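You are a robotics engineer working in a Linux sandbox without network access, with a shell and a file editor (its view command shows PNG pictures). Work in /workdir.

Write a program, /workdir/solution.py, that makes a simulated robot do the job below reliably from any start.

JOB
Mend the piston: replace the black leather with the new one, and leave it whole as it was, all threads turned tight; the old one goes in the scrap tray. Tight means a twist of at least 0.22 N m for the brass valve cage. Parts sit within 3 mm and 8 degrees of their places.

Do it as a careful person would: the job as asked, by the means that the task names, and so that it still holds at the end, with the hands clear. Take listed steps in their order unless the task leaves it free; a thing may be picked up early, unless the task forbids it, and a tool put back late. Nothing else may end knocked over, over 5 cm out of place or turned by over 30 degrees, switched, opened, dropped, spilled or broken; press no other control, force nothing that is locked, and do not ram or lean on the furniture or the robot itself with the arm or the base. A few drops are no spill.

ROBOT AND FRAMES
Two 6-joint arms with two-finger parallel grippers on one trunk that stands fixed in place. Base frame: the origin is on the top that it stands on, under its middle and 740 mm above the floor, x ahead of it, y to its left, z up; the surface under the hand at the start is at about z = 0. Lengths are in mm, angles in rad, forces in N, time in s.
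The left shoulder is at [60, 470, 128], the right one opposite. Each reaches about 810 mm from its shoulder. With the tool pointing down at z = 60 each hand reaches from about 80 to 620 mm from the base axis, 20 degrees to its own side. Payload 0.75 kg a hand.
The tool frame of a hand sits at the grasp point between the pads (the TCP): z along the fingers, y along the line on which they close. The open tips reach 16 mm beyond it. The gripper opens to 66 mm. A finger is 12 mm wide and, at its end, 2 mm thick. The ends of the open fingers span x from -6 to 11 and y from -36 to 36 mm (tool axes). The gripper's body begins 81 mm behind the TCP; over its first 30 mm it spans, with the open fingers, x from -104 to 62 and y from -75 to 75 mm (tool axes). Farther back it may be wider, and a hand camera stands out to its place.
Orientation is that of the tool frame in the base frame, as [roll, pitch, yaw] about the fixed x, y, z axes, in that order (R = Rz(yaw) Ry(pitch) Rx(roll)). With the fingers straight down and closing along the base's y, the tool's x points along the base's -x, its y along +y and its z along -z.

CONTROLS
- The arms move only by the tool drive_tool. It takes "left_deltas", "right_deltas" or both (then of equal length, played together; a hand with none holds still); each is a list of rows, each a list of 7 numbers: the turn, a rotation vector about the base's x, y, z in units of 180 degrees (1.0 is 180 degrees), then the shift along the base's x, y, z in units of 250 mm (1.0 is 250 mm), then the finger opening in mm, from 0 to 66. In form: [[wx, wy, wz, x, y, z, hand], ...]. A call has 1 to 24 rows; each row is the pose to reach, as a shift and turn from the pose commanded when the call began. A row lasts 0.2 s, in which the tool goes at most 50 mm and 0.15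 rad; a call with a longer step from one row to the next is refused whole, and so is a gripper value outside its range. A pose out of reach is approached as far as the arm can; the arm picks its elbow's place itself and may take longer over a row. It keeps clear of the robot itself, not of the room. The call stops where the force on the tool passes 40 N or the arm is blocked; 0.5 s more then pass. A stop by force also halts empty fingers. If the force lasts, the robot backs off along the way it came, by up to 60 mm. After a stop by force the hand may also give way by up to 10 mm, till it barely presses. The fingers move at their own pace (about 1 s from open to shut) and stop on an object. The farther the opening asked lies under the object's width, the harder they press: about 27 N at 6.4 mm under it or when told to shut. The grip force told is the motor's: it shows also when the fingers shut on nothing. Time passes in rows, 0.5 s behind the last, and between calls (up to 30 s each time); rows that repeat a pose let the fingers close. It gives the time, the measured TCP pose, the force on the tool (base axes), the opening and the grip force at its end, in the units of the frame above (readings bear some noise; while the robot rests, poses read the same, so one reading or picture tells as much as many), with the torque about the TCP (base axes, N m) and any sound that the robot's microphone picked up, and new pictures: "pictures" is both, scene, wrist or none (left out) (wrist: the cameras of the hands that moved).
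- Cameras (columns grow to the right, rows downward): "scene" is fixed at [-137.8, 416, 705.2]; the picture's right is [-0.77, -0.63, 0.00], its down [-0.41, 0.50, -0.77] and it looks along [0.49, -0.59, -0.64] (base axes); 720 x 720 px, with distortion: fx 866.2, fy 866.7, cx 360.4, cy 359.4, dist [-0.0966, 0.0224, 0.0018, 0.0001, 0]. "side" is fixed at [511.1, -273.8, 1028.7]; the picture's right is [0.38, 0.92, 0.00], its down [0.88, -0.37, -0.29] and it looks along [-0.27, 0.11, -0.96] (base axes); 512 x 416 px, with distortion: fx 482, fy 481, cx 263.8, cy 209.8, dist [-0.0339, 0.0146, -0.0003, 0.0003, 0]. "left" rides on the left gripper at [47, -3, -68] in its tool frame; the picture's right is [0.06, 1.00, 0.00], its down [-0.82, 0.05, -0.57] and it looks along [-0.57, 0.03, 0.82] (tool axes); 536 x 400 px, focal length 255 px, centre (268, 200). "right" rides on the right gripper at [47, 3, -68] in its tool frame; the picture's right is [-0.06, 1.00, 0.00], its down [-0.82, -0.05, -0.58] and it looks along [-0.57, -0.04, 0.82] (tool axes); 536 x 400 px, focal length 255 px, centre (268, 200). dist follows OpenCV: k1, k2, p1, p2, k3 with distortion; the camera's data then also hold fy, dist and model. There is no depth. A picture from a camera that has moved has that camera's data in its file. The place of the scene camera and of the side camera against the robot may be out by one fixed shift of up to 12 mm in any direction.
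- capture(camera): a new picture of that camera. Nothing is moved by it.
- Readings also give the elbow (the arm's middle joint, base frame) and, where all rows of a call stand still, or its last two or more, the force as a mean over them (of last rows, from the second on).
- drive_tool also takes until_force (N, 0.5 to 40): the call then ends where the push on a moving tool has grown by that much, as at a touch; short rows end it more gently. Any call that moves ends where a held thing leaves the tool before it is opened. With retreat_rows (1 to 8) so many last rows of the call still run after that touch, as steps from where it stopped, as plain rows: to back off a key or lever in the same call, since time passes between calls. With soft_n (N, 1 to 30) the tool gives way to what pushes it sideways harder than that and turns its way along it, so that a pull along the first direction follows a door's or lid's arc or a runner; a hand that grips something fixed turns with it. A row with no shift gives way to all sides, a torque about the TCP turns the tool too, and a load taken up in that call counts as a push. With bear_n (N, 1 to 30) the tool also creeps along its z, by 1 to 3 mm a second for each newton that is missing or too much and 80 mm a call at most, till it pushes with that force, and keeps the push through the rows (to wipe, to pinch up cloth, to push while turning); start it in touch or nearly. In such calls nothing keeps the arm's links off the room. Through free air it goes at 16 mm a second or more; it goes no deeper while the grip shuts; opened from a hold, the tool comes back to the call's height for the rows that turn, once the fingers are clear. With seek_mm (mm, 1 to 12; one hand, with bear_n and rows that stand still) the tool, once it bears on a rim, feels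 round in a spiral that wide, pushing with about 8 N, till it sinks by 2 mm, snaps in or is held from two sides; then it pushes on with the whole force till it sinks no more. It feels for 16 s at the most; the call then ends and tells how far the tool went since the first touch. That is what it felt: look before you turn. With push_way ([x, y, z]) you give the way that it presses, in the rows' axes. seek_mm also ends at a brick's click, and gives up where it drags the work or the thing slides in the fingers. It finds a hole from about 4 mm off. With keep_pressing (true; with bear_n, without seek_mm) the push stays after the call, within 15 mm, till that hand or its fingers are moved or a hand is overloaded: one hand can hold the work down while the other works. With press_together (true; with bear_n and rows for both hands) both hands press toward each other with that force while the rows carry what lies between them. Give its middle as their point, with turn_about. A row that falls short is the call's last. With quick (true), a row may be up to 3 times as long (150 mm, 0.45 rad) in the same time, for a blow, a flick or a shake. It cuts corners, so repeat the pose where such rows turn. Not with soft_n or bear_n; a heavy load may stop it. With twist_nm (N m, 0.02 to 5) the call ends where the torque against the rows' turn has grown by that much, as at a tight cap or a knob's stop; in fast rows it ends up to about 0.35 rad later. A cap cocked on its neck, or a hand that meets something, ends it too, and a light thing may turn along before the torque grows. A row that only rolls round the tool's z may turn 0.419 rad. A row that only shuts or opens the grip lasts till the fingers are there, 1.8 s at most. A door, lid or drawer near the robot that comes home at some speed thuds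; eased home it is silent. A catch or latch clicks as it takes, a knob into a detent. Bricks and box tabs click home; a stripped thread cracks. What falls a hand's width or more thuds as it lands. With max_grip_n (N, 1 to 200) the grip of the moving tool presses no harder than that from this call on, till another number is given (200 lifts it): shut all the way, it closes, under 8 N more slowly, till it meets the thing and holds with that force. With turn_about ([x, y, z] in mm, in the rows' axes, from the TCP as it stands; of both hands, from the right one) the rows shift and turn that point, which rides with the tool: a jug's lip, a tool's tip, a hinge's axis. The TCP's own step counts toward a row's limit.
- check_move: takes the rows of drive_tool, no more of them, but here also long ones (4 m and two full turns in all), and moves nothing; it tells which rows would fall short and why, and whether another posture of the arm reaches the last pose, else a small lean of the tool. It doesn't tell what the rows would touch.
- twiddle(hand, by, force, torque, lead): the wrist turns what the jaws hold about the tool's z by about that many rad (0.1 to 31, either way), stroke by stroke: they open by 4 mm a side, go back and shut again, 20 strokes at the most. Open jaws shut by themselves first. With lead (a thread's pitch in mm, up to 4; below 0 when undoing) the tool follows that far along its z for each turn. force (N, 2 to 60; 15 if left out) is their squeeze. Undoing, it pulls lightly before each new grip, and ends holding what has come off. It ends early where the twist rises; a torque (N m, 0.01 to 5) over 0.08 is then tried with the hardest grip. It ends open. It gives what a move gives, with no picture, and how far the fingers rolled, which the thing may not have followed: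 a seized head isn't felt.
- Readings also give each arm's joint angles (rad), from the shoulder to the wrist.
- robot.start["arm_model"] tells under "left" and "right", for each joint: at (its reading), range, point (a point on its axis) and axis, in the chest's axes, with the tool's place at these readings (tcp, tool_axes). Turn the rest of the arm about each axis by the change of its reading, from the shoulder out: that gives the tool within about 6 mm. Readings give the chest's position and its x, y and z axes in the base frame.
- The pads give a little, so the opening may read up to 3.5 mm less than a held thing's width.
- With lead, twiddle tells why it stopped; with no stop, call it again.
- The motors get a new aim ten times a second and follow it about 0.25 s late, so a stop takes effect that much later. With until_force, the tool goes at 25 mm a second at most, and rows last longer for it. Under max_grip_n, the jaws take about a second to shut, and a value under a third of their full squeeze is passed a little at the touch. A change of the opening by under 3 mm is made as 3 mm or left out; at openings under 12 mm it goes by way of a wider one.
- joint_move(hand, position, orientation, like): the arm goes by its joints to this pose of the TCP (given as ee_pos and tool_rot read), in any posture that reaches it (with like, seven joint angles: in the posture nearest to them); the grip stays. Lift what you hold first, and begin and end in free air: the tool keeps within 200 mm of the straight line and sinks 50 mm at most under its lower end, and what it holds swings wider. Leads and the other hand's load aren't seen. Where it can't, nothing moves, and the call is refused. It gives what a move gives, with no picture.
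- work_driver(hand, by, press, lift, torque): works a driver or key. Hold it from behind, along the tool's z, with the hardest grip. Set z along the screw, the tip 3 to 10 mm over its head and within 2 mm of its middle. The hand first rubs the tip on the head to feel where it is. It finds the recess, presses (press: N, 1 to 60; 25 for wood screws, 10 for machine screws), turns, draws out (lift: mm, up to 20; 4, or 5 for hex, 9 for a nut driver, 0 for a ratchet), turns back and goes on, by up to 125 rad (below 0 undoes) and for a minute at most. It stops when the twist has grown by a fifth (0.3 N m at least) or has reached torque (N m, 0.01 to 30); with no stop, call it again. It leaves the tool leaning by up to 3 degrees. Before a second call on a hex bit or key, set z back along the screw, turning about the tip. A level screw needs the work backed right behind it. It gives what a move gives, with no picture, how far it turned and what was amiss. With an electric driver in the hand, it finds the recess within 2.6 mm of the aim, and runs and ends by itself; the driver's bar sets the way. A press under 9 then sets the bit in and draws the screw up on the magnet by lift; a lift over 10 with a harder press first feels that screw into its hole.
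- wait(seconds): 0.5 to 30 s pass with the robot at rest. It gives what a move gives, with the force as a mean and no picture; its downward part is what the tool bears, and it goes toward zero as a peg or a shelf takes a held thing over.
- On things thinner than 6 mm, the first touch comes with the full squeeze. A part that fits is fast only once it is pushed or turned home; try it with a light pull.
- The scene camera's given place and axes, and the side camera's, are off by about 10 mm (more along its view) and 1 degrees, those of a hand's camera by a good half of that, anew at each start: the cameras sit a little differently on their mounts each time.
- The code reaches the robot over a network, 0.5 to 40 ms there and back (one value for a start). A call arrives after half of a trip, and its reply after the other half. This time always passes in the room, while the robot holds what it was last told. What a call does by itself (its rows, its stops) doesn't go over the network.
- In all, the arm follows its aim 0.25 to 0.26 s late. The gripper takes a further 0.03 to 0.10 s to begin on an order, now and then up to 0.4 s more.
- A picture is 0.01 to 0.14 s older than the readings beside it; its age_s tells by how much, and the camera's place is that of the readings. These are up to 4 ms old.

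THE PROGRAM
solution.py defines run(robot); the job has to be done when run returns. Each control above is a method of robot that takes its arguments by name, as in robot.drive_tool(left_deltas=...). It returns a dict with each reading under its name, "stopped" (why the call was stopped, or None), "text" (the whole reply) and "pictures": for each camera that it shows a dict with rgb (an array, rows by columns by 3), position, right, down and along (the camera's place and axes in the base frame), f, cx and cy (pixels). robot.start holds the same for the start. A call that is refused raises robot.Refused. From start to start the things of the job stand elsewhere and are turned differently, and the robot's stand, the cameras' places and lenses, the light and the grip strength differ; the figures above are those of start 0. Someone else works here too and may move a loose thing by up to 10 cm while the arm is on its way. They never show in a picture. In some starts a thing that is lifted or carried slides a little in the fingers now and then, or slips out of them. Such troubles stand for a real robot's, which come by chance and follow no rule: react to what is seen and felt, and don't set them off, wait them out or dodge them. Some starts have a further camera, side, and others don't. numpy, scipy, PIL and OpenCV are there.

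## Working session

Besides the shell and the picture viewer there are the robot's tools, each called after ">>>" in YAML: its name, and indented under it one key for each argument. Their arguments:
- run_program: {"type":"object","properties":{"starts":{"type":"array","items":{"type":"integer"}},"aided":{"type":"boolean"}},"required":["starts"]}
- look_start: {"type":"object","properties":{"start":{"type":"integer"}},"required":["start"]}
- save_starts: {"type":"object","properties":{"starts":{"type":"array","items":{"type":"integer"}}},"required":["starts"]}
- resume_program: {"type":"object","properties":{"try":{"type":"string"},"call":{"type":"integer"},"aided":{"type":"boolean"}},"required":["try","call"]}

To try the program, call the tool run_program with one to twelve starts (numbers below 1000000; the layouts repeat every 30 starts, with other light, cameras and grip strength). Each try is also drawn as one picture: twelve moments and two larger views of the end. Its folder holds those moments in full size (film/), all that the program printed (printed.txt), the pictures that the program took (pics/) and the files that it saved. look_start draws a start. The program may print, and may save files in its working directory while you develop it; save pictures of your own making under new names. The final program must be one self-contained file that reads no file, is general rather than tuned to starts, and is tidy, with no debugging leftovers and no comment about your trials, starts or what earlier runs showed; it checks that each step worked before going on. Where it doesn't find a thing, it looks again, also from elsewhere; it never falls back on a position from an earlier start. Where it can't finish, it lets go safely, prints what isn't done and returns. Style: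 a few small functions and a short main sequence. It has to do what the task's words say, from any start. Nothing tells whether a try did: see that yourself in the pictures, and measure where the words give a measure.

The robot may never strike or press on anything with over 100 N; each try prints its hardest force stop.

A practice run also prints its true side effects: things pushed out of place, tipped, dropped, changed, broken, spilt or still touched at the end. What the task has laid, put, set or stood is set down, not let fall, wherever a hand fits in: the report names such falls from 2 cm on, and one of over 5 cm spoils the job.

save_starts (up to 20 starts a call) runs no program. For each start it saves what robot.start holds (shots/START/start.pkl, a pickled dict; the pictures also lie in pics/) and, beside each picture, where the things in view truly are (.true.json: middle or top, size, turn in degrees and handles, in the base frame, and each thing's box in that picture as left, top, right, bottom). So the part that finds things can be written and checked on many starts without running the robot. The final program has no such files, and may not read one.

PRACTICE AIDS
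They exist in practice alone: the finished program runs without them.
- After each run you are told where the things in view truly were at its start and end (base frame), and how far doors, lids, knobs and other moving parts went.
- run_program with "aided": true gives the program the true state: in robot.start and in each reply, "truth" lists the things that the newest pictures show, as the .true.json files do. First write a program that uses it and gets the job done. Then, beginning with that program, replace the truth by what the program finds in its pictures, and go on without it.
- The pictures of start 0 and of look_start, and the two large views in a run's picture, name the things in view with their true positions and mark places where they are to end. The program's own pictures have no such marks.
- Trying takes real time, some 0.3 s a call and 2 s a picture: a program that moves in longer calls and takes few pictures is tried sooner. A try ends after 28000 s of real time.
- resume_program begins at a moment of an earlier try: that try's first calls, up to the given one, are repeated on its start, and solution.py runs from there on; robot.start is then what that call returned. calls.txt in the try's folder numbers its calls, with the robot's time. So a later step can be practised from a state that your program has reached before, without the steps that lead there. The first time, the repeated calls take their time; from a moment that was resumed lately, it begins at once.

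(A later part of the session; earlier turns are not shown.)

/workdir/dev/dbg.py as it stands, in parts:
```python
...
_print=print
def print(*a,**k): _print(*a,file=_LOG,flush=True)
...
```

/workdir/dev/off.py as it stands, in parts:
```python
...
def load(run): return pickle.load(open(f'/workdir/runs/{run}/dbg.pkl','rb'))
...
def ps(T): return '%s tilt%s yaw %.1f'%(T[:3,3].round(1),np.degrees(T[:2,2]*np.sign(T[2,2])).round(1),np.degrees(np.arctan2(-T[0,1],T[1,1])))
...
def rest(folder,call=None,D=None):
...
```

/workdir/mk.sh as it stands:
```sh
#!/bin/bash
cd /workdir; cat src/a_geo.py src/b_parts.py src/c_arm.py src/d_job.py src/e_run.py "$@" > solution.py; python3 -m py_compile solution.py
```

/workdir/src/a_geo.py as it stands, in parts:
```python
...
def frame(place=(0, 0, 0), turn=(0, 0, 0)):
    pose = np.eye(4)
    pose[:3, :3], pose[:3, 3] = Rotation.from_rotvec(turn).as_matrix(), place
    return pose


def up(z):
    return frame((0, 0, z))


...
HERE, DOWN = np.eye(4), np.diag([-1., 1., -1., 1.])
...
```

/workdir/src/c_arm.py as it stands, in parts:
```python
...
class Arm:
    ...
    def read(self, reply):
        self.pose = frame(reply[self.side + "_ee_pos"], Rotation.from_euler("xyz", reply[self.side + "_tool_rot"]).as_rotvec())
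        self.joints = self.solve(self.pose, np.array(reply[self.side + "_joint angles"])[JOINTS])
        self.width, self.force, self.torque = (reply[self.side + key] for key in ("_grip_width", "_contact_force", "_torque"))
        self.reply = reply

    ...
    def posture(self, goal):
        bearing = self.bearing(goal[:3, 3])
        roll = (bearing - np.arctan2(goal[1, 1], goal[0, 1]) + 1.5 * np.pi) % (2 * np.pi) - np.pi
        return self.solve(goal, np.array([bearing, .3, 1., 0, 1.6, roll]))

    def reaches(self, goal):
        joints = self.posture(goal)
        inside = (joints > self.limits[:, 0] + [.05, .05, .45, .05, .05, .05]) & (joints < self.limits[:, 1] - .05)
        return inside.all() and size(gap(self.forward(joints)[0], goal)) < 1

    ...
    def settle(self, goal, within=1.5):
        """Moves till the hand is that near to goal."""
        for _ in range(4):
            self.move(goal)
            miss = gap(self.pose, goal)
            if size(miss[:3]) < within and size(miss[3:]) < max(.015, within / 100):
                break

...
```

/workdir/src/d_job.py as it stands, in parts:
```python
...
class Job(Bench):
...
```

```bash
cd /workdir && cut -c1-190 runs/022_start4/log.txt | head -70; echo ......; sed -n '/^mount new/,$p' runs/022_start13/log.txt | cut -c1-190 | head -60
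```

```text
survey  call 0 t=0
  [1/v-1] calibrate<survey<drops m=0.95 [-2.7  3.5 11.6] tilt[-0.1 -0.3] yaw 1  0.8s
  [2/v-1] calibrate<survey<drops m=0.95 [-5.7  5.6  8.4] tilt[-0.6 -0.1] yaw -1  0.8s
  [3/v0] spot_tray<find_tray<survey m=0.92 [511.6 168.7 -16.2] tilt[1.4 0.6] yaw -74  3.9s
   spot_piston nothing
  [4/v2] spot_piston<survey<drops m=0.73 [334.3 -71.   -8. ] tilt[-0.1  0.8] yaw 4  1.1s
  [5/v3] spot_piston<survey<drops m=0.75 [334.3 -76.8  -8.7] tilt[-0.5  1.2] yaw 3  1.0s
  [6/v4] see_piston<survey<drops m=0.82 [347.8 -80.4  -0.7] tilt[0.3 1.8] yaw 4  0.5s
  [7/v5] see_piston<survey<drops m=0.87 [347.7 -79.9  -1.2] tilt[-0.3  1.7] yaw 4  0.4s
  [8/v1] spot<survey<drops m=0.79 [ 250.1 -268.4    1.5] tilt[0.3 1.5] yaw 0 stances [0.79, 0, 0] 0.2s
  [9/v2] spot<survey<drops m=0.80 [ 261.5 -266.6   -1.1] tilt[0.3 1.2] yaw -0 stances [0.8, 0, 0] 0.2s
  [10/v3] spot<survey<drops m=0.86 [ 260.5 -272.9    3. ] tilt[-0.   1.4] yaw -0 stances [0.86, 0, 0] 0.2s
  -> roomiest [ 262.  -271.    23.9] tilt[-0.   1.4] inv yaw 44 crowding 0
  [11/v6] spot<pick_up<fetch m=0.88 [ 261.9 -265.4   -0. ] tilt[0.4 1.6] yaw -0 stances [0.88, 0.64, 0] 0.2s
  -> roomiest [ 263.5 -263.4   20.9] tilt[0.4 1.6] inv yaw 45 crowding 0
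  -> width 52.9
  -> roomiest [185.3 -77.5  21.3] tilt[-0.8  1.5] inv yaw 72 crowding 0
  SOUND ['heard: thud'] grip<release<drops<run
DROPPED 0 call 35
  [12/v7] spot<find<drops m=0.82 [ 167.2 -141.2   -0.9] tilt[-0.1  0.9] yaw 0 stances [0.82, 0.79, 0] 0.4s
TRUTH [([166.0, -130.0, 9.0], 0), ([345.0, -70.0, 77.0], 0)]
  -> roomiest [ 167.7 -138.9   20.1] tilt[-0.1  0.9] inv yaw 72 crowding 0
  [13/v8] spot<pick_up<fetch m=0.90 [ 171.2 -136.8   -0.5] tilt[-0.3  1.7] yaw -0 stances [0.9, 0.6, 0] 0.2s
  -> roomiest [ 171.7 -134.3   20.5] tilt[-0.3  1.7] inv yaw 72 crowding 0
  -> width 52.2
  -> roomiest [185.3 -77.5  21.3] tilt[-0.8  1.5] inv yaw 72 crowding 0
  SOUND ['heard: thud'] grip<release<drops<run
DROPPED 1 call 56
  [14/v9] spot<find<drops m=0.74 [178.3 -88.1  -5. ] tilt[0.4 1.1] yaw -0 stances [0.74, 0.63, 0] 0.4s
TRUTH [([180.0, -78.0, 9.0], 0), ([345.0, -70.0, 77.0], 0)]
  -> roomiest [179.  -85.8  16. ] tilt[0.4 1.1] inv yaw 73 crowding 0
  [15/v10] spot<pick_up<fetch m=0.89 [185.6 -84.5  -0.4] tilt[-0.5  1.7] yaw -0 stances [0.89, 0.61, 0] 0.2s
  -> roomiest [186.1 -82.   20.6] tilt[-0.5  1.7] inv yaw 72 crowding 0
  -> width 52.2
  -> roomiest [185.3 -77.5  21.3] tilt[-0.8  1.5] inv yaw 72 crowding 0
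  SOUND ['heard: thud'] grip<release<drops<run
DROPPED 2 call 75
  [16/v11] spot<find<drops m=0.87 [228.9 -64.1  13.2] tilt[-0.1  1.8] inv yaw -0 stances [0.59, 0.87, 0] 0.4s
TRUTH []
  -> roomiest [222.5 -69.2   7.3] tilt[-29.3 -21.2] UP-0.78 yaw -142 crowding 0
  [17/v12] spot<pick_up<fetch m=0.77 [240.3 -61.4  18.7] tilt[-2.1  2.5] inv yaw -0 stances [0.44, 0.77, 0] 0.2s
  -> roomiest [233.3 -65.3  12.6] tilt[-34.6 -14.6] UP-0.75 yaw -153 crowding 9
  [18/v13] spot<pick_up<fetch m=0.74 [240.6 -61.9  19.2] tilt[-1.9  2.5] inv yaw -0 stances [0.43, 0.74, 0.35] 1.5s
  -> roomiest [233.6 -65.8  13.1] tilt[-34.5 -14.6] UP-0.76 yaw -154 crowding 8
  contact pick_up<fetch z=15.6 goal z=13.1
  -> width 53.3
  -> roomiest [ 198.1 -127.4   38.6] tilt[-14.9 -34.2] UP-0.76 yaw 68 crowding 0
  [19/v14] see_held<park<fetch m=0.89 [ 198.1 -130.3   54.7] tilt[-20.4 -52.3] UP-0.20 yaw 69 held [ 8.5 -0.1  4. ] tilt[-35.1   1.2] UP0.79 yaw -1 oval 0.025 0.3s
  TROUBLE in set_down the new leather found no ground to stand on
the new leather found no ground to stand on; trying again
recover new leather call 114 t=184
  -> roomiest [ 196.8 -130.5   40.8] tilt[-15.8 -33.8] UP-0.76 yaw 67 crowding 0
  STOPPED call 118 stopped in row 4 (right hand): the force on the tool passed its limit at 95 N (the readings are from after the stop); the commanded pose is now the measured one move<settl
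stopped in row 4 (right hand): the force on the tool passed its limit at 95 N (the readings are from after the stop); the commanded pose is now the measured one; trying again
recover new leather call 118 t=189
  -> roomiest [ 196.8 -130.5   40.8] tilt[-15.8 -33.8] UP-0.76 yaw 67 crowding 0
  [20/v15] see_held<park<fetch m=0.35 [ 199.1 -131.6   64.6] tilt[-18.7 -54.2] UP-0.00 yaw 71 held [ 8.5 -0.1  4. ] tilt[-35.1   1.2] UP0.79 yaw -1 oval 0.000 0.3s
the new leather is not seen in the hand; trying again
recover new leather call 129 t=218
  -> roomiest [ 196.8 -130.5   40.8] tilt[-15.8 -33.8] UP-0.76 yaw 67 crowding 0
  STOPPED call 132 stopped in row 4 (right hand): the force on the tool passed its limit at 66 N (the readings are from after the stop); the commanded pose is now the measured one move<settl
stopped in row 4 (right hand): the force on the tool passed its limit at 66 N (the readings are from after the stop); the commanded pose is now the measured one; trying again
recover new leather call 132 t=221
  -> roomiest [ 196.8 -130.5   40.8] tilt[-15.8 -33.8] UP-0.76 yaw 67 crowding 0
  [21/v16] see_held<park<fetch m=0.30 [ 193.4 -134.7   65.8] tilt[-21.2 -49. ] UP-0.36 yaw 67 held [ 8.5 -0.1  4. ] tilt[-35.1   1.2] UP0.79 yaw -1 oval 0.050 0.3s
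the new leather is not seen in the hand; trying again
recover new leather call 139 t=241
Traceback (most recent call last):
  File "solution.py", line 1156, in run
    try: (drops if START in DROPS else _run)(robot)
......
mount new leather call 231 t=378
  -> roomiest [ 296.8 -336.8   20.3] tilt[-1.7 -2.1] inv yaw 79 crowding 12
  [34/v28] spot<pick_up<fetch m=0.84 [ 287.3 -339.5    0.3] tilt[-2.1 -0.7] yaw 0 stances [0.84, 0.56, 0] 0.2s
  -> roomiest [ 286.6 -337.7   21.3] tilt[-2.1 -0.7] inv yaw 90 crowding 3
  -> width 53.0
  [35/v29] see_held<thread_on<mount m=0.76 [ 242.  -163.4  139.1] tilt[-0.8 -0.7] yaw 25 held [ 0.9  0.  20.8] tilt[ 1.2 -0.5] inv yaw -0 oval 0.050 0.4s
  contact thread_on<mount z=59.8 goal z=53.5
  [36/v30] see_piston<mount<run m=0.64 [ 246.8 -158.3    1.7] tilt[-1.8 -1.5] yaw 1  0.2s
  [37/v30] see_on_stem<mount<run m=0.75 [ 245.9 -159.    39.9] tilt[-1.  -1.4] yaw 25 h=38.1 0.1s
mount spacer ring call 277 t=437
  -> roomiest [337.1  -2.9  35.1] tilt[-1.8 -1.7] inv yaw 59 crowding 0
  [38/v31] spot<pick_up<fetch m=0.71 [337.7  -3.3   2. ] tilt[-1.6 -1.6] yaw 0 stances [0.71, 0, 0] 0.1s
  -> roomiest [337.8  -2.4  35. ] tilt[-1.6 -1.6] inv yaw 59 crowding 0
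  -> width 43.4
  STOPPED call 290 stopped in row 1 (right hand): the held thing left the tool; the commanded pose is now the measured one move<travel<thread_on<mount [338.7   0.5  62.9] tilt[-1.8 -1.6] inv
  TROUBLE in mount stopped in row 1 (right hand): the held thing left the tool; the commanded pose is now the measured one
stopped in row 1 (right hand): the held thing left the tool; the commanded pose is now the measured one; trying again
recover spacer ring call 290 t=455
  [39/v32] spot<find<recover m=0.75 [352.3   1.5   3.8] tilt[-0.8 -0.9] yaw 0 stances [0.75, 0, 0] 0.3s
mount spacer ring call 296 t=466
  -> roomiest [352.9   2.7  36.8] tilt[-0.8 -0.9] inv yaw 58 crowding 0
  [40/v33] spot<pick_up<fetch m=0.73 [345.   -6.8   1.3] tilt[-1.2 -1.8] yaw 0 stances [0.73, 0, 0] 0.1s
  -> roomiest [345.4  -6.2  34.4] tilt[-1.2 -1.8] inv yaw 58 crowding 0
  [41/v34] spot<pick_up<fetch m=0.69 [344.9  -6.9   1.8] tilt[-1.6 -1.6] yaw 0 stances [0.69, 0, 0] 0.1s
  -> roomiest [345.   -6.1  34.9] tilt[-1.6 -1.6] inv yaw 58 crowding 0
  -> width 43.4
  [42/v35] see_held<thread_on<mount m=0.83 [ 242.6 -161.6  143.1] tilt[-2.6 -2.1] yaw 25 held [ 1.8  0.1 28.8] tilt[-0.7  0.1] inv yaw 0 oval 0.000 0.2s
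  contact thread_on<mount z=71.1 goal z=66.5
  [43/v36] see_piston<mount<run m=0.28 [ 246.8 -157.6    7.2] tilt[-2.3 -0.4] yaw 1  0.3s
  TROUBLE in mount the piston does not look as it should
the piston does not look as it should; trying again
recover spacer ring call 346 t=530
  [44/v37] see_piston<recover<run m=0.29 [ 248.5 -157.     1. ] tilt[-2.2 -3.7] yaw 1  0.3s
  [45/v38] spot<find<recover m=0.71 [ 214.1 -277.8   38.5] tilt[-2.4 57.1] UP0.06 yaw 92 stances [0.33, 0, 0.75] 7.8s
  [46/v39] spot<find<recover m=0.72 [ 119.  -301.1   36.3] tilt[-18.2  54.2] UP0.06 yaw 108 stances [0.46, 0, 0.76] 11.9s
mount spacer ring call 355 t=549
  -> roomiest [ 112.5 -281.7   39.1] tilt[-11.7  35. ] UP-0.76 yaw 109 crowding 45
  [47/v40] spot<pick_up<fetch m=0.39 [ 107.4 -281.6   23. ] tilt[ 48.  -31.2] UP0.03 yaw -33 stances [0.29, 0, 0.43] 5.2s
  [48/v41] spot<find<pick_up m=0.75 [ 148.5 -313.6   14.9] tilt[-8.2 56.6] UP0.05 yaw 98 stances [0.45, 0, 0.75] 7.8s
  -> roomiest [ 145.5 -293.3   17.5] tilt[-5.3 36.5] UP-0.76 yaw 98 crowding 45
  STOPPED call 364 stopped in row 6 (right hand): the force on the tool passed its limit at 40 N (the readings are from after the stop); the commanded pose is now the measured one move<settl
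  TROUBLE in mount stopped in row 6 (right hand): the force on the tool passed its limit at 40 N (the readings are from after the stop); the commanded pose is now the measured one
stopped in row 6 (right hand): the force on the tool passed its limit at 40 N (the readings are from after the stop); the commanded pose is now the measured one; trying again
recover spacer ring call 364 t=586
  [49/v42] spot<find<recover m=0.76 [ 244.3 -336.5   17. ] tilt[28. 50.] UP0.02 yaw 61 stances [0.52, 0, 0.76] 0.5s
mount spacer ring call 369 t=595
  -> roomiest [ 254.3 -318.6   19.2] tilt[18.  32.2] UP-0.76 yaw 61 crowding 47
  [50/v43] spot<pick_up<fetch m=0.78 [ 236.2 -346.7   15.3] tilt[27.1 50.5] UP0.03 yaw 62 stances [0.28, 0, 0.78] 0.6s
  -> roomiest [ 244.8 -330.8   20.9] tilt[0. 0.] inv yaw 62 crowding 22
  [51/v44] spot<pick_up<fetch m=0.80 [ 238.2 -345.5   21.3] tilt[27.2 50.3] UP0.05 yaw 61 stances [0.24, 0, 0.8] 0.8s
  -> roomiest [ 248.  -327.5   24. ] tilt[17.6 32.5] UP-0.76 yaw 62 crowding 47
  -> width 44.8
  -> roomiest [ 274.1 -351.2   19.2] tilt[ -2.2 -38.5] UP-0.74 yaw 89 crowding 3
  [52/v45] see_held<park<fetch m=0.70 [ 273.6 -347.4   22.4] tilt[-3.2  5.1] yaw 89 held [13.2 -0.4 18.7] tilt[42.4 -0.4] UP-0.67 yaw -0 oval 0.000 0.2s
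  contact set_down<park z=13.7 goal z=5.2
  -> set down [ 276.1 -350.    -8.9] tilt[-1.9  4.2] yaw 89 over ground -6.2
  [53/v46] spot<park<fetch m=0.76 [ 277.1 -349.6   -6.5] tilt[-1.3  2.1] yaw -0 stances [0.76, 0, 0] 0.2s
  -> roomiest [ 276.7 -346.4   26.4] tilt[-1.3  2.1] inv yaw 79 crowding 0
  [54/v47] spot<pick_up<fetch m=0.74 [ 281.7 -338.9    0.6] tilt[-2.1 -1. ] yaw 0 stances [0.74, 0, 0] 0.1s
  -> roomiest [ 280.4 -337.5   33.6] tilt[-2.1 -1. ] inv yaw 91 crowding 0
```

```bash
cd /workdir && for s in 0 1 3 11; do echo == $s; sed -n '/^scrap/,$p' runs/022_start$s/log.txt | cut -c1-190 | head -22; grep twists runs/022_start$s/log.txt; done; grep -h "TRUTH\|spot<find<drops" runs/022_start{19,28}/log.txt | cut -c1-150
```

```text
== 0
scrap black leather call 525 t=820
  [60/v51] spot_tray<find_tray<scrap m=0.91 [349.2 114.  -10.9] tilt[-0.7 -1.1] yaw -102  3.7s
  [61/v52] spot<find<scrap m=0.81 [149.5  66.5  -7.6] tilt[-0.7 -0.7] yaw 0 stances [0.81, 0, 0] 0.3s
  -> roomiest [150.   64.4  13.4] tilt[-0.7 -0.7] inv yaw -67 crowding 11
  [62/v53] spot<pick_up<fetch m=0.73 [157.6  71.1   0.6] tilt[-0.7 -0.2] yaw -0 stances [0.73, 0, 0] 0.1s
  -> roomiest [158.2  69.1  21.6] tilt[-0.7 -0.2] inv yaw -66 crowding 1
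  -> width 51.1
  [63/v54] see_held<scrap<run m=0.69 [349.4 111.2  57.2] tilt[-1.1 -0.6] yaw -11 held [ 1.6  0.  21.9] tilt[-0.4 -0.6] inv yaw 0 oval 0.025 0.3s
  [64/v54] spot_tray<scrap<run m=0.55 [362.  117.3 -12.3] tilt[-0.6 -0.4] yaw -102  0.0s
  contact set_down<scrap z=24.0 goal z=-2.4
  TROUBLE in set_down the black leather found no ground to stand on
the black leather found no ground to stand on; trying again
recover black leather call 552 t=863
scrap black leather call 555 t=870
  [65/v55] see_held<scrap<run m=0.69 [348.3 111.9  58.2] tilt[-0.2 -0.6] yaw -11 held [ 1.7 -0.  21.2] tilt[-0.1 -1. ] inv yaw 0 oval 0.025 0.3s
  [66/v55] spot_tray<scrap<run m=0.54 [360.3 125.2 -10.1] tilt[-0.5  0.9] yaw -102  0.0s
  contact set_down<scrap z=20.6 goal z=-0.9
  -> set down [362.1 124.1  -0.6] tilt[-0.9  1.3] yaw -11 over ground 5.5
  [67/v56] spot<scrap<run m=0.60 [362.7 125.8   2.3] tilt[ 2.  -2.1] yaw -102 stances [0.6, 0, 0.45] 2.6s
The piston is mended and tight, and the black leather is in the scrap tray.
  twists 30 [0.1, 0.11, 0.1, 0.2, 0.13, 0.21, 0.28, 0.21, 0.16, 0.47, 0.59, 0.38]
== 1
scrap black leather call 600 t=881
  [62/v53] spot_tray<find_tray<scrap m=0.93 [364.8  95.4 -10.5] tilt[ 1.7 -1. ] yaw -91  3.5s
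  [63/v54] spot<find<scrap m=0.83 [174.   83.4  -9.1] tilt[ 0.6 -1.1] yaw -0 stances [0.83, 0, 0] 0.3s
  -> roomiest [174.8  81.1  11.8] tilt[ 0.6 -1.1] inv yaw -74 crowding 0
  [64/v55] spot<pick_up<fetch m=0.84 [159.8  71.9   1.1] tilt[ 0.1 -2.1] yaw -0 stances [0.84, 0, 0] 0.1s
  -> roomiest [160.3  69.2  22. ] tilt[ 0.1 -2.1] inv yaw -76 crowding 1
  [65/v56] spot<pick_up<fetch m=0.79 [159.1  73.4   1.5] tilt[ 0.2 -2. ] yaw -0 stances [0.79, 0, 0] 0.1s
  -> roomiest [160.   70.8  22.4] tilt[ 0.2 -2. ] inv yaw -66 crowding 0
  -> width 53.0
  [66/v57] see_held<scrap<run m=0.67 [368.5  93.2  58.1] tilt[ 1.5 -0.8] yaw -1 held [-0.1  0.2 20.9] tilt[-0.4  0. ] inv yaw -0 oval 0.025 0.3s
  [67/v57] spot_tray<scrap<run m=0.57 [339.   87.1 -13.1] tilt[ 0.7 -0.2] yaw -91  0.0s
  contact set_down<scrap z=21.5 goal z=-4.2
  TROUBLE in set_down the black leather found no ground to stand on
the black leather found no ground to stand on; trying again
recover black leather call 631 t=931
scrap black leather call 634 t=938
  [68/v58] see_held<scrap<run m=0.70 [366.   94.   62.1] tilt[ 4.2 -3.2] yaw -1 held [ 0.5  0.3 17.3] tilt[2.1 1.9] inv yaw -0 oval 0.050 0.3s
  [69/v58] spot_tray<scrap<run m=0.59 [337.6  74.7 -11.5] tilt[ 2.1 -0.4] yaw -92  0.0s
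  contact set_down<scrap z=21.9 goal z=-6.3
  TROUBLE in set_down the black leather found no ground to stand on
the black leather found no ground to stand on; trying again
recover black leather call 642 t=948
  twists 65 [0.05, 0.09, 0.08, 0.03, 0.06, 0.06, 0.04, 0.13, 0.12, 0.46, 0.54, 0.35]
== 3
scrap black leather call 651 t=906
  [65/v54] spot_tray<find_tray<scrap m=0.91 [375.8 122.6 -10.7] tilt[0.1 0.3] yaw -85  3.5s
  [66/v55] spot<find<scrap m=0.77 [147.2  60.7  -7.7] tilt[0.9 0.5] yaw 0 stances [0.77, 0, 0] 0.3s
  -> roomiest [148.6  59.2  13.3] tilt[0.9 0.5] inv yaw -58 crowding 26
  [67/v56] spot<pick_up<fetch m=0.53 [162.2  63.7  -5.5] tilt[1.4 0.6] yaw 0 stances [0.53, 0, 0.48] 2.7s
  -> roomiest [163.5  62.1  15.5] tilt[1.4 0.6] inv yaw -66 crowding 32
  [68/v57] spot<pick_up<fetch m=0.52 [160.   62.4  -4.8] tilt[0.6 1.3] yaw 0 stances [0.52, 0, 0.45] 2.8s
  -> roomiest [161.3  61.2  16.2] tilt[0.6 1.3] inv yaw -56 crowding 30
  contact pick_up<fetch z=20.5 goal z=16.2
  -> width 52.4
  [69/v58] see_held<scrap<run m=0.67 [374.3 121.7  62. ] tilt[2.1 1.3] yaw 5 held [ 4.5  0.1 17.6] tilt[ 2.1 -1. ] inv yaw -0 oval 0.025 0.3s
  [70/v58] spot_tray<scrap<run m=0.49 [378.8 131.7 -10.5] tilt[ 2.3 -0.1] yaw -84  0.0s
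  contact set_down<scrap z=23.3 goal z=-4.9
  TROUBLE in set_down the black leather found no ground to stand on
the black leather found no ground to stand on; trying again
recover black leather call 682 t=961
scrap black leather call 685 t=968
  [71/v59] see_held<scrap<run m=0.67 [376.5 122.7  57.3] tilt[-2.3  0.2] yaw 4 held [ 4.1  0.3 18.6] tilt[-0.3 -1.2] inv yaw -0 oval 0.025 0.3s
  [72/v59] spot_tray<scrap<run m=0.49 [379.7 142.  -10.2] tilt[2.  1.8] yaw -84  0.0s
  contact set_down<scrap z=22.4 goal z=-3.8
  TROUBLE in set_down the black leather found no ground to stand on
the black leather found no ground to stand on; trying again
  twists 138 [0.25, 0.26, 0.25, 0.18, 0.19, 0.1, 0.13, 0.1, 0.11, 0.38, 0.56, 0.1]
== 11
scrap black leather call 565 t=858
  [60/v51] spot_tray<find_tray<scrap m=0.89 [412.1 173.6 -18.7] tilt[-0.7 -1. ] yaw -101  3.4s
  [61/v52] spot<find<scrap m=0.69 [126.   -5.5 -12.1] tilt[-0.2 -0.2] yaw 0 stances [0.69, 0, 0] 0.3s
  -> roomiest [126.8  -7.3   8.9] tilt[-0.2 -0.2] inv yaw -62 crowding 47
  [62/v53] spot<pick_up<fetch m=0.43 [134.1 -17.8 -11.4] tilt[-1.9 -1.3] yaw 0 stances [0.43, 0, 0.45] 2.8s
  [63/v54] spot<find<pick_up m=0.68 [127.1  -5.8 -13.4] tilt[-0.7 -0.3] yaw 0 stances [0.68, 0, 0] 0.3s
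  -> roomiest [127.8  -7.7   7.6] tilt[-0.7 -0.3] inv yaw -62 crowding 46
  [64/v55] spot<pick_up<fetch m=0.39 [134.1 -17.8 -12.8] tilt[-1.8 -1.6] yaw -0 stances [0.39, 0, 0.52] 3.2s
  [65/v56] spot<find<pick_up m=0.66 [126.8  -6.  -12.7] tilt[-0.4 -0.3] yaw -0 stances [0.66, 0, 0] 0.3s
  -> roomiest [127.6  -7.8   8.3] tilt[-0.4 -0.3] inv yaw -62 crowding 47
  [66/v57] spot<pick_up<fetch m=0.47 [131.2 -16.9  -6.1] tilt[ 0.9 -1.1] yaw 0 stances [0.47, 0, 0.47] 2.8s
  -> roomiest [132.5 -19.   14.8] tilt[ 0.9 -1.1] inv yaw -62 crowding 44
  [67/v58] spot<pick_up<fetch m=0.45 [131.8 -15.8 -14. ] tilt[-2.1 -1.5] yaw 0 stances [0.45, 0, 0.66] 2.7s
  -> roomiest [131.6 -18.3   7. ] tilt[-2.1 -1.5] inv yaw -72 crowding 46
  contact pick_up<fetch z=21.2 goal z=7.0
  -> width 53.2
  [68/v59] see_held<scrap<run m=0.63 [409.  171.1  52.7] tilt[3.1 1.4] yaw -11 held [ 4.6 -0.3 19. ] tilt[ 3.1 -3. ] inv yaw -0 oval 0.050 0.3s
  [69/v59] spot_tray<scrap<run m=0.42 [413.3 176.9 -16.8] tilt[ 0.7 -1.4] yaw -103  0.0s
  [70/v60] spot_tray<find_tray<scrap m=0.52 [400.2 205.5  -1.3] tilt[ 0.7 -0. ] yaw -98  3.4s
  [71/v61] spot_tray<find_tray<scrap m=0.46 [533.   70.1   0.1] tilt[-0.  -1.7] yaw -88  3.3s
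  [72/v62] spot_tray<find_tray<scrap m=0.65 [474.3   7.3   5.2] tilt[-1.9  1.9] yaw -34  3.5s
  TROUBLE in scrap a place is out of reach
  twists 81 [0.08, 0.1, 0.09, 0.06, 0.09, 0.17, 0.12, 0.15, 0.27, 0.35, 0.49, 0.2]
  [13/v7] spot<find<drops m=0.72 [ 152.3 -179.5  -17. ] tilt[ 0.5 -0. ] yaw -0 stances [0.72, 0.71, 0] 0.4s
TRUTH [([139.0, -180.0, 9.0], 0), ([345.0, -170.0, 77.0], 0)]
  [16/v10] spot<find<drops m=0.64 [ 184.5 -131.4   -8.1] tilt[-0.  -0.2] yaw -0 stances [0.64, 0.55, 0.52] 1.9s
TRUTH [([168.0, -128.0, 9.0], 0), ([345.0, -170.0, 77.0], 0)]
  [19/v13] spot<find<drops m=0.73 [ 196.8 -182.3  -12.5] tilt[-0.2 -0.5] yaw -0 stances [0.73, 0.71, 0] 0.4s
TRUTH [([181.0, -180.0, 9.0], 0), ([345.0, -170.0, 77.0], 0)]
  [22/v16] spot<find<drops m=0.71 [ 196.3 -175.    -9.4] tilt[-1. -0.] yaw -0 stances [0.71, 0.67, 0] 0.3s
TRUTH [([182.0, -171.0, 9.0], 0), ([345.0, -170.0, 77.0], 0)]
  [13/v8] spot<find<drops m=0.81 [ 131.9 -323.5    2.5] tilt[-1.9 -0.9] yaw 0 stances [0.81, 0.74, 0] 0.3s
TRUTH [([122.0, -334.0, 9.0], 0), ([245.0, -170.0, 77.0], 0)]
  [15/v10] spot<find<drops m=0.81 [ 132.  -233.3    0.6] tilt[-1.6 -1.4] yaw 0 stances [0.81, 0.78, 0] 0.3s
TRUTH [([120.0, -244.0, 9.0], 0), ([245.0, -170.0, 77.0], 0)]
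  [18/v13] spot<find<drops m=0.78 [  99.  -234.8   -0.9] tilt[-1.8 -1.9] yaw 0 stances [0.78, 0.83, 0] 0.5s
TRUTH [([87.0, -246.0, 9.0], 0), ([245.0, -170.0, 77.0], 0)]
  [21/v16] spot<find<drops m=0.85 [  99.5 -270.6    1. ] tilt[-1.6 -1.7] yaw 0 stances [0.85, 0.85, 0] 0.5s
TRUTH [([88.0, -282.0, 9.0], 0), ([245.0, -170.0, 77.0], 0)]
```

```bash
cd /workdir && cat > dev/sh.py <<'EOF'
import sys,cv2,numpy as np
# usage: sh.py cols run:n,n,n ...
cols=int(sys.argv[1]); ims=[]
for a in sys.argv[2:]:
    r,ns=a.split(':')
    for n in ns.split(','):
        im=cv2.imread(f'/workdir/runs/{r}/dbg/{int(n):03d}.jpg'); cv2.putText(im,r,(5,30),0,1,(0,255,255),2); ims.append(cv2.resize(im,None,fx=.5*(3/cols)**.7,fy=.5*(3/cols)**.7,interpolation=cv2.INTER_AREA))
ims+=[ims[0]*0]*(-len(ims)%cols); cv2.imwrite('/workdir/pics/s.jpg',np.vstack([np.hstack(ims[i:i+cols]) for i in range(0,len(ims),cols)]))
EOF
python3 dev/sh.py 3 022_start13:42,43,44,45,49,52 022_start4:18,19,20 022_start1:62,67,72; python3 - <<'EOF'
import pickle,numpy as np
np.set_printoptions(precision=1,suppress=True,linewidth=200)
D=pickle.load(open('/workdir/runs/022_start4/dbg.pkl','rb'))
for m in D['moves']:
    if 165<m['t']<192: print('%.1f'%m['t'],m['who'][:22],m['start'][:3,3],m['goal'][:3,3],m['pose'][:3,3],m['pose'][:3,2].round(2),m['F'],m['w'],m['sag'][:3])
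D=pickle.load(open('/workdir/runs/022_start13/dbg.pkl','rb'))
for v in D['views'][35:39]: print([(t['name'],t['centre'],t['tilt']) for t in v['truth'] if 'centre' in t and ('leather' in t['name'] or 'ring' in t['name'])])
EOF
```

```text
167.7 settle<set_down<park [ 199.3 -126.6   63.3] [ 196.5 -130.5   54.4] [ 197.1 -129.9   55.2] [ 0.2  0.6 -0.7] [-0.2, 1.1, 3.9] 52.6 [-0.1  4.3 -0.4]
170.9 settle<set_down<park [ 197.1 -129.9   55.2] [ 196.5 -130.5   54.4] [ 198.  -129.7   56. ] [ 0.3  0.6 -0.7] [0.4, -3.9, 1.9] 52.6 [-1.7  3.5 -2. ]
172.2 lower<set_down<park [ 198.  -129.7   56. ] [ 196.5 -130.6   51.9] [ 195.2 -131.6   51.3] [ 0.3  0.6 -0.7] [0.2, 1.9, 0.4] 52.6 [-0.8  4.2 -1.6]
173.1 lower<set_down<park [ 195.2 -131.6   51.3] [ 196.5 -130.7   49.4] [ 197.6 -129.6   49.7] [ 0.3  0.6 -0.7] [-2.7, -6.4, 2.2] 52.6 [-1.5  3.4 -1.8]
174.1 lower<set_down<park [ 197.6 -129.6   49.7] [ 196.5 -130.7   46.9] [ 197.  -130.7   45.8] [ 0.3  0.6 -0.7] [2.2, 0.4, 3.6] 52.6 [-1.8  3.4 -1.1]
175.0 lower<set_down<park [ 197.  -130.7   45.8] [ 196.6 -130.8   44.4] [ 196.6 -131.9   44. ] [ 0.3  0.6 -0.7] [1.7, 0.0, 4.1] 52.6 [-1.9  4.2 -0.8]
176.0 lower<set_down<park [ 196.6 -131.9   44. ] [ 196.6 -130.9   41.9] [ 195.3 -131.6   40.9] [ 0.3  0.6 -0.7] [1.8, 0.6, 4.1] 52.6 [-1.1  4.3 -0.4]
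176.9 lower<set_down<park [ 195.3 -131.6   40.9] [ 196.6 -130.9   39.4] [ 195.7 -131.4   39.7] [ 0.3  0.6 -0.7] [-2.7, -5.6, 3.5] 52.6 [-0.4  4.7 -0.6]
177.9 lower<set_down<park [ 195.7 -131.4   39.7] [ 196.7 -131.    36.9] [ 197.5 -130.2   37.2] [ 0.3  0.6 -0.7] [-2.1, -6.1, 4.1] 52.6 [-1.   4.1 -0.8]
178.8 lower<set_down<park [ 197.5 -130.2   37.2] [ 196.7 -131.1   34.4] [ 198.1 -132.6   34.6] [ 0.3  0.6 -0.7] [0.4, 1.2, 4.0] 52.6 [-1.5  5.  -1. ]
180.3 lower<set_down<park [ 198.1 -132.6   34.6] [ 196.7 -131.1   31.9] [ 196.5 -131.    32. ] [ 0.3  0.6 -0.7] [-0.5, -3.4, 6.6] 51.8 [-1.5  4.6 -1.3]
181.8 lower<set_down<park [ 196.5 -131.    32. ] [ 196.8 -131.2   29.4] [ 195.6 -130.3   30.6] [ 0.3  0.6 -0.7] [-0.4, -6.0, 10.2] 51.1 [-1.   4.1 -2.1]
182.9 lower<set_down<park [ 195.6 -130.3   30.6] [ 196.8 -131.3   26.9] [ 196.2 -128.5   29.4] [ 0.3  0.6 -0.7] [-1.7, -3.9, 10.8] 51.5 [-0.6  2.2 -3.8]
184.1 lower<set_down<park [ 196.2 -128.5   29.4] [ 196.8 -131.3   24.4] [ 196.9 -128.2   28.8] [ 0.3  0.6 -0.7] [-3.0, -1.3, 11.4] 51.5 [-0.6 -0.  -6.9]
187.6 recover<drops<run [ 196.9 -128.2   28.7] [ 196.9 -128.2  215. ] [ 197.8 -131.3   70.9] [ 0.3  0.6 -0.7] [2.9, 0.7, -7.8] 51.1 [-1.5  3.1 25. ]
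189.0 settle<travel<park [ 197.8 -131.3   70.9] [ 196.5 -129.8   65.8] [ 203.  -121.    16.4] [ 0.3  0.7 -0.7] [0.4, 2.0, 3.8] 49.0 [-1.5  3.1 25. ]
[('new leather', [246.0, -169.0, 47.0], 0), ('brass spacer ring', [245.0, -169.0, 155.0], 1), ('new leather', [191.0, 1.0, 9.0], 0), ('black leather', [147.0, -74.0, 9.0], 0)]
[('new leather', [238.0, -163.0, 135.0], 16), ('brass spacer ring', [238.0, -162.0, 143.0], 16), ('new leather', [191.0, 1.0, 9.0], 0), ('black leather', [147.0, -74.0, 9.0], 0)]
[('new leather', [237.0, -164.0, 180.0], 16), ('brass spacer ring', [237.0, -162.0, 188.0], 16), ('new leather', [191.0, 1.0, 9.0], 0), ('black leather', [147.0, -74.0, 9.0], 0)]
[('new leather', [183.0, -255.0, 324.0], 22), ('brass spacer ring', [183.0, -252.0, 331.0], 22), ('new leather', [191.0, 1.0, 9.0], 0), ('black leather', [147.0, -74.0, 9.0], 0)]
```

View /workdir/pics/s.jpg

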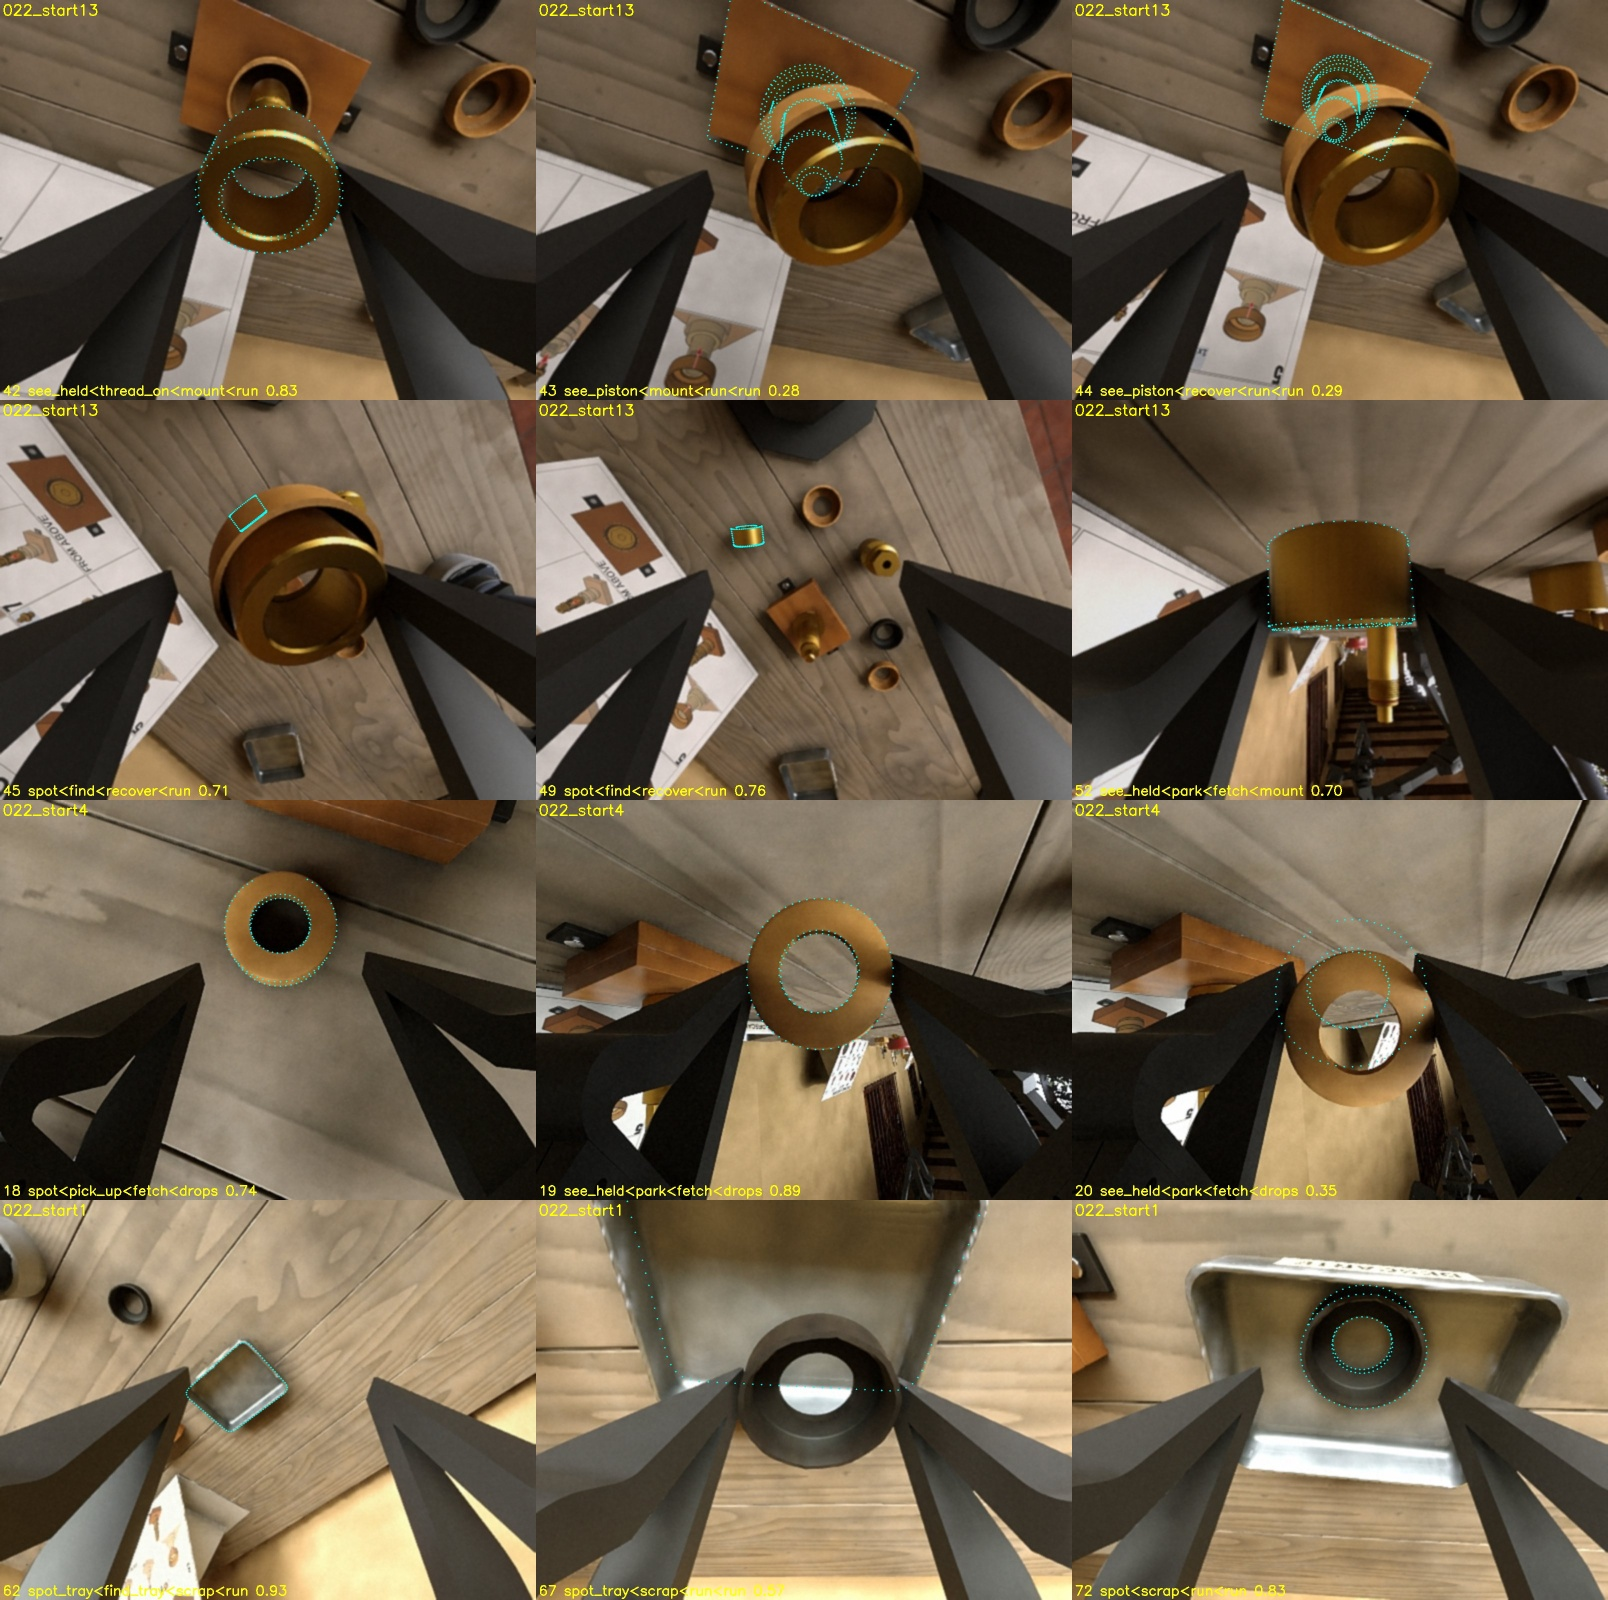

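```bash
cd /workdir && sed -n '113,120p' runs/022_start4/calls.txt | cut -c1-600; ls runs/022_start4; python3 - <<'EOF'
exec(open('/workdir/dev/off.py').read())
D=load('022_start4'); job=rest('022_start4',114,D); a=job.right
print(a.joints, ps(a.pose))
for z in (0,40,80,120,186): g=up(z)@a.pose; print(z,a.posture(g),a.reaches(g))
EOF
```

```text
113 182.9 s drive_tool
114 184.1 s drive_tool
115 184.8 s drive_tool
116 186.8 s drive_tool
117 187.6 s drive_tool
118 189.0 s drive_tool
119 189.8 s drive_tool
120 195.2 s drive_tool
calls.txt
dbg
dbg.pkl
film
film.png
log.txt
pics
printed.txt
solution.py
[ 1.22  0.03  2.55  0.28 -0.21 -0.26] [ 196.9 -128.2   28.8] tilt[-16.8 -36.2] yaw 66.9
0 [ 1.22  0.03  2.55  0.28 -0.21 -0.26] True
40 [ 1.22 -0.11  2.51  1.22 -0.06 -1.2 ] True
80 [ 1.22 -0.23  2.45 -0.36  0.16  0.38] True
120 [ 1.22 -0.31  2.37 -0.18  0.33  0.19] True
186 [ 1.22 -0.4   2.2  -0.11  0.57  0.11] True
```

```bash
cd /workdir && cat > dev/x5.py <<'EOF'
def run(robot):
    job=Job(robot); a=job.right
    a.settle(frame((330,-330,300))@DOWN,3)
    def go(rows):
        r=robot.drive_tool(right_deltas=rows,pictures='none'); _print(r['stopped'],r['right_ee_pos'],[k for k in r if not k.startswith(('left','right'))],'\n   ',[l for l in r['text'].split('\n') if not l.startswith(('left_','right_','chest'))])
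    go([[0,0,0,.12*k,0,0,66] for k in range(1,16)])
    go([[0,0,0,0,0,0,66]])
    go([[0,0,0,-.1*k,0,0,66] for k in range(1,3)])
    go([[0,0,0,-.1*k,0,0,66] for k in range(1,3)])
EOF
./mk.sh dev/dbg.py dev/x5.py
```

```text
(no output)
```

>>> run_program:
  starts: [0]
  aided: true

```text
start 0: the program ran to its end; ended at 6 s after 5 calls; force stops 0; side effects: none; picture: runs/023_start0/film.png
truly, at the start (base frame, mm): piston body middle [295.0, -120.0, 61.0], turned -90.0 degrees; new leather middle [154.0, -170.0, 9.0], turned 58.0 degrees; brass spacer ring middle [295.0, -120.0, 55.0], turned -90.0 degrees; new leather middle [295.0, -120.0, 77.0], turned -90.0 degrees; brass poppet middle [295.0, -120.0, 109.0], turned -90.0 degrees; brass valve cage middle [295.0, -120.0, 116.0], turned -90.0 degrees; black leather middle [295.0, -120.0, 47.0], turned -90.0 degrees; scrap tray top [352.0, 121.0, 4.0], turned -7.0 degrees; scrap tray middle [352.0, 121.0, 15.0], turned -97.0 degrees; piston leaflet middle [536.0, -428.0, 133.0], turned -95.0 degrees
truly, at the end (base frame, mm): piston body middle [295.0, -120.0, 61.0], turned -90.0 degrees; new leather middle [154.0, -170.0, 9.0], turned 58.0 degrees; brass spacer ring middle [295.0, -120.0, 55.0], turned -90.0 degrees; new leather middle [295.0, -120.0, 77.0], turned -90.0 degrees; brass poppet middle [295.0, -120.0, 109.0], turned -90.0 degrees; brass valve cage middle [295.0, -120.0, 116.0], turned -90.0 degrees; black leather middle [295.0, -120.0, 47.0], turned -90.0 degrees; scrap tray top [352.0, 121.0, 4.0], turned -7.0 degrees; piston leaflet middle [536.0, -428.0, 133.0], turned -95.0 degrees; scrap tray middle [352.0, 121.0, 15.0], turned -97.0 degrees
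None [518.5, -330.3, 298.3] ['stopped', 'text', 'time_s', 'chest position', 'chest axes', 'truth', 'pictures'] 
    ['time_s: 3.3', 'right hand out of reach, approached as far as the arm can: row 7 (row 7: joint 5 at its end (1 is at the shoulder); short by 21.0 mm and 0.0 rad)', "right joints allow a turn about the tool's z of: [2.618, -3.316]"]
None [518.7, -330.2, 298.0] ['stopped', 'text', 'time_s', 'chest position', 'chest axes', 'truth', 'pictures'] 
    ['time_s: 4.1', "right joints allow a turn about the tool's z of: [2.618, -3.316]"]
None [471.2, -329.4, 292.2] ['stopped', 'text', 'time_s', 'chest position', 'chest axes', 'truth', 'pictures'] 
    ['time_s: 5.1', "right joints allow a turn about the tool's z of: [2.618, -3.316]"]
None [420.7, -329.6, 294.7] ['stopped', 'text', 'time_s', 'chest position', 'chest axes', 'truth', 'pictures'] 
    ['time_s: 6.0', "right joints allow a turn about the tool's z of: [2.618, -3.316]"]
```

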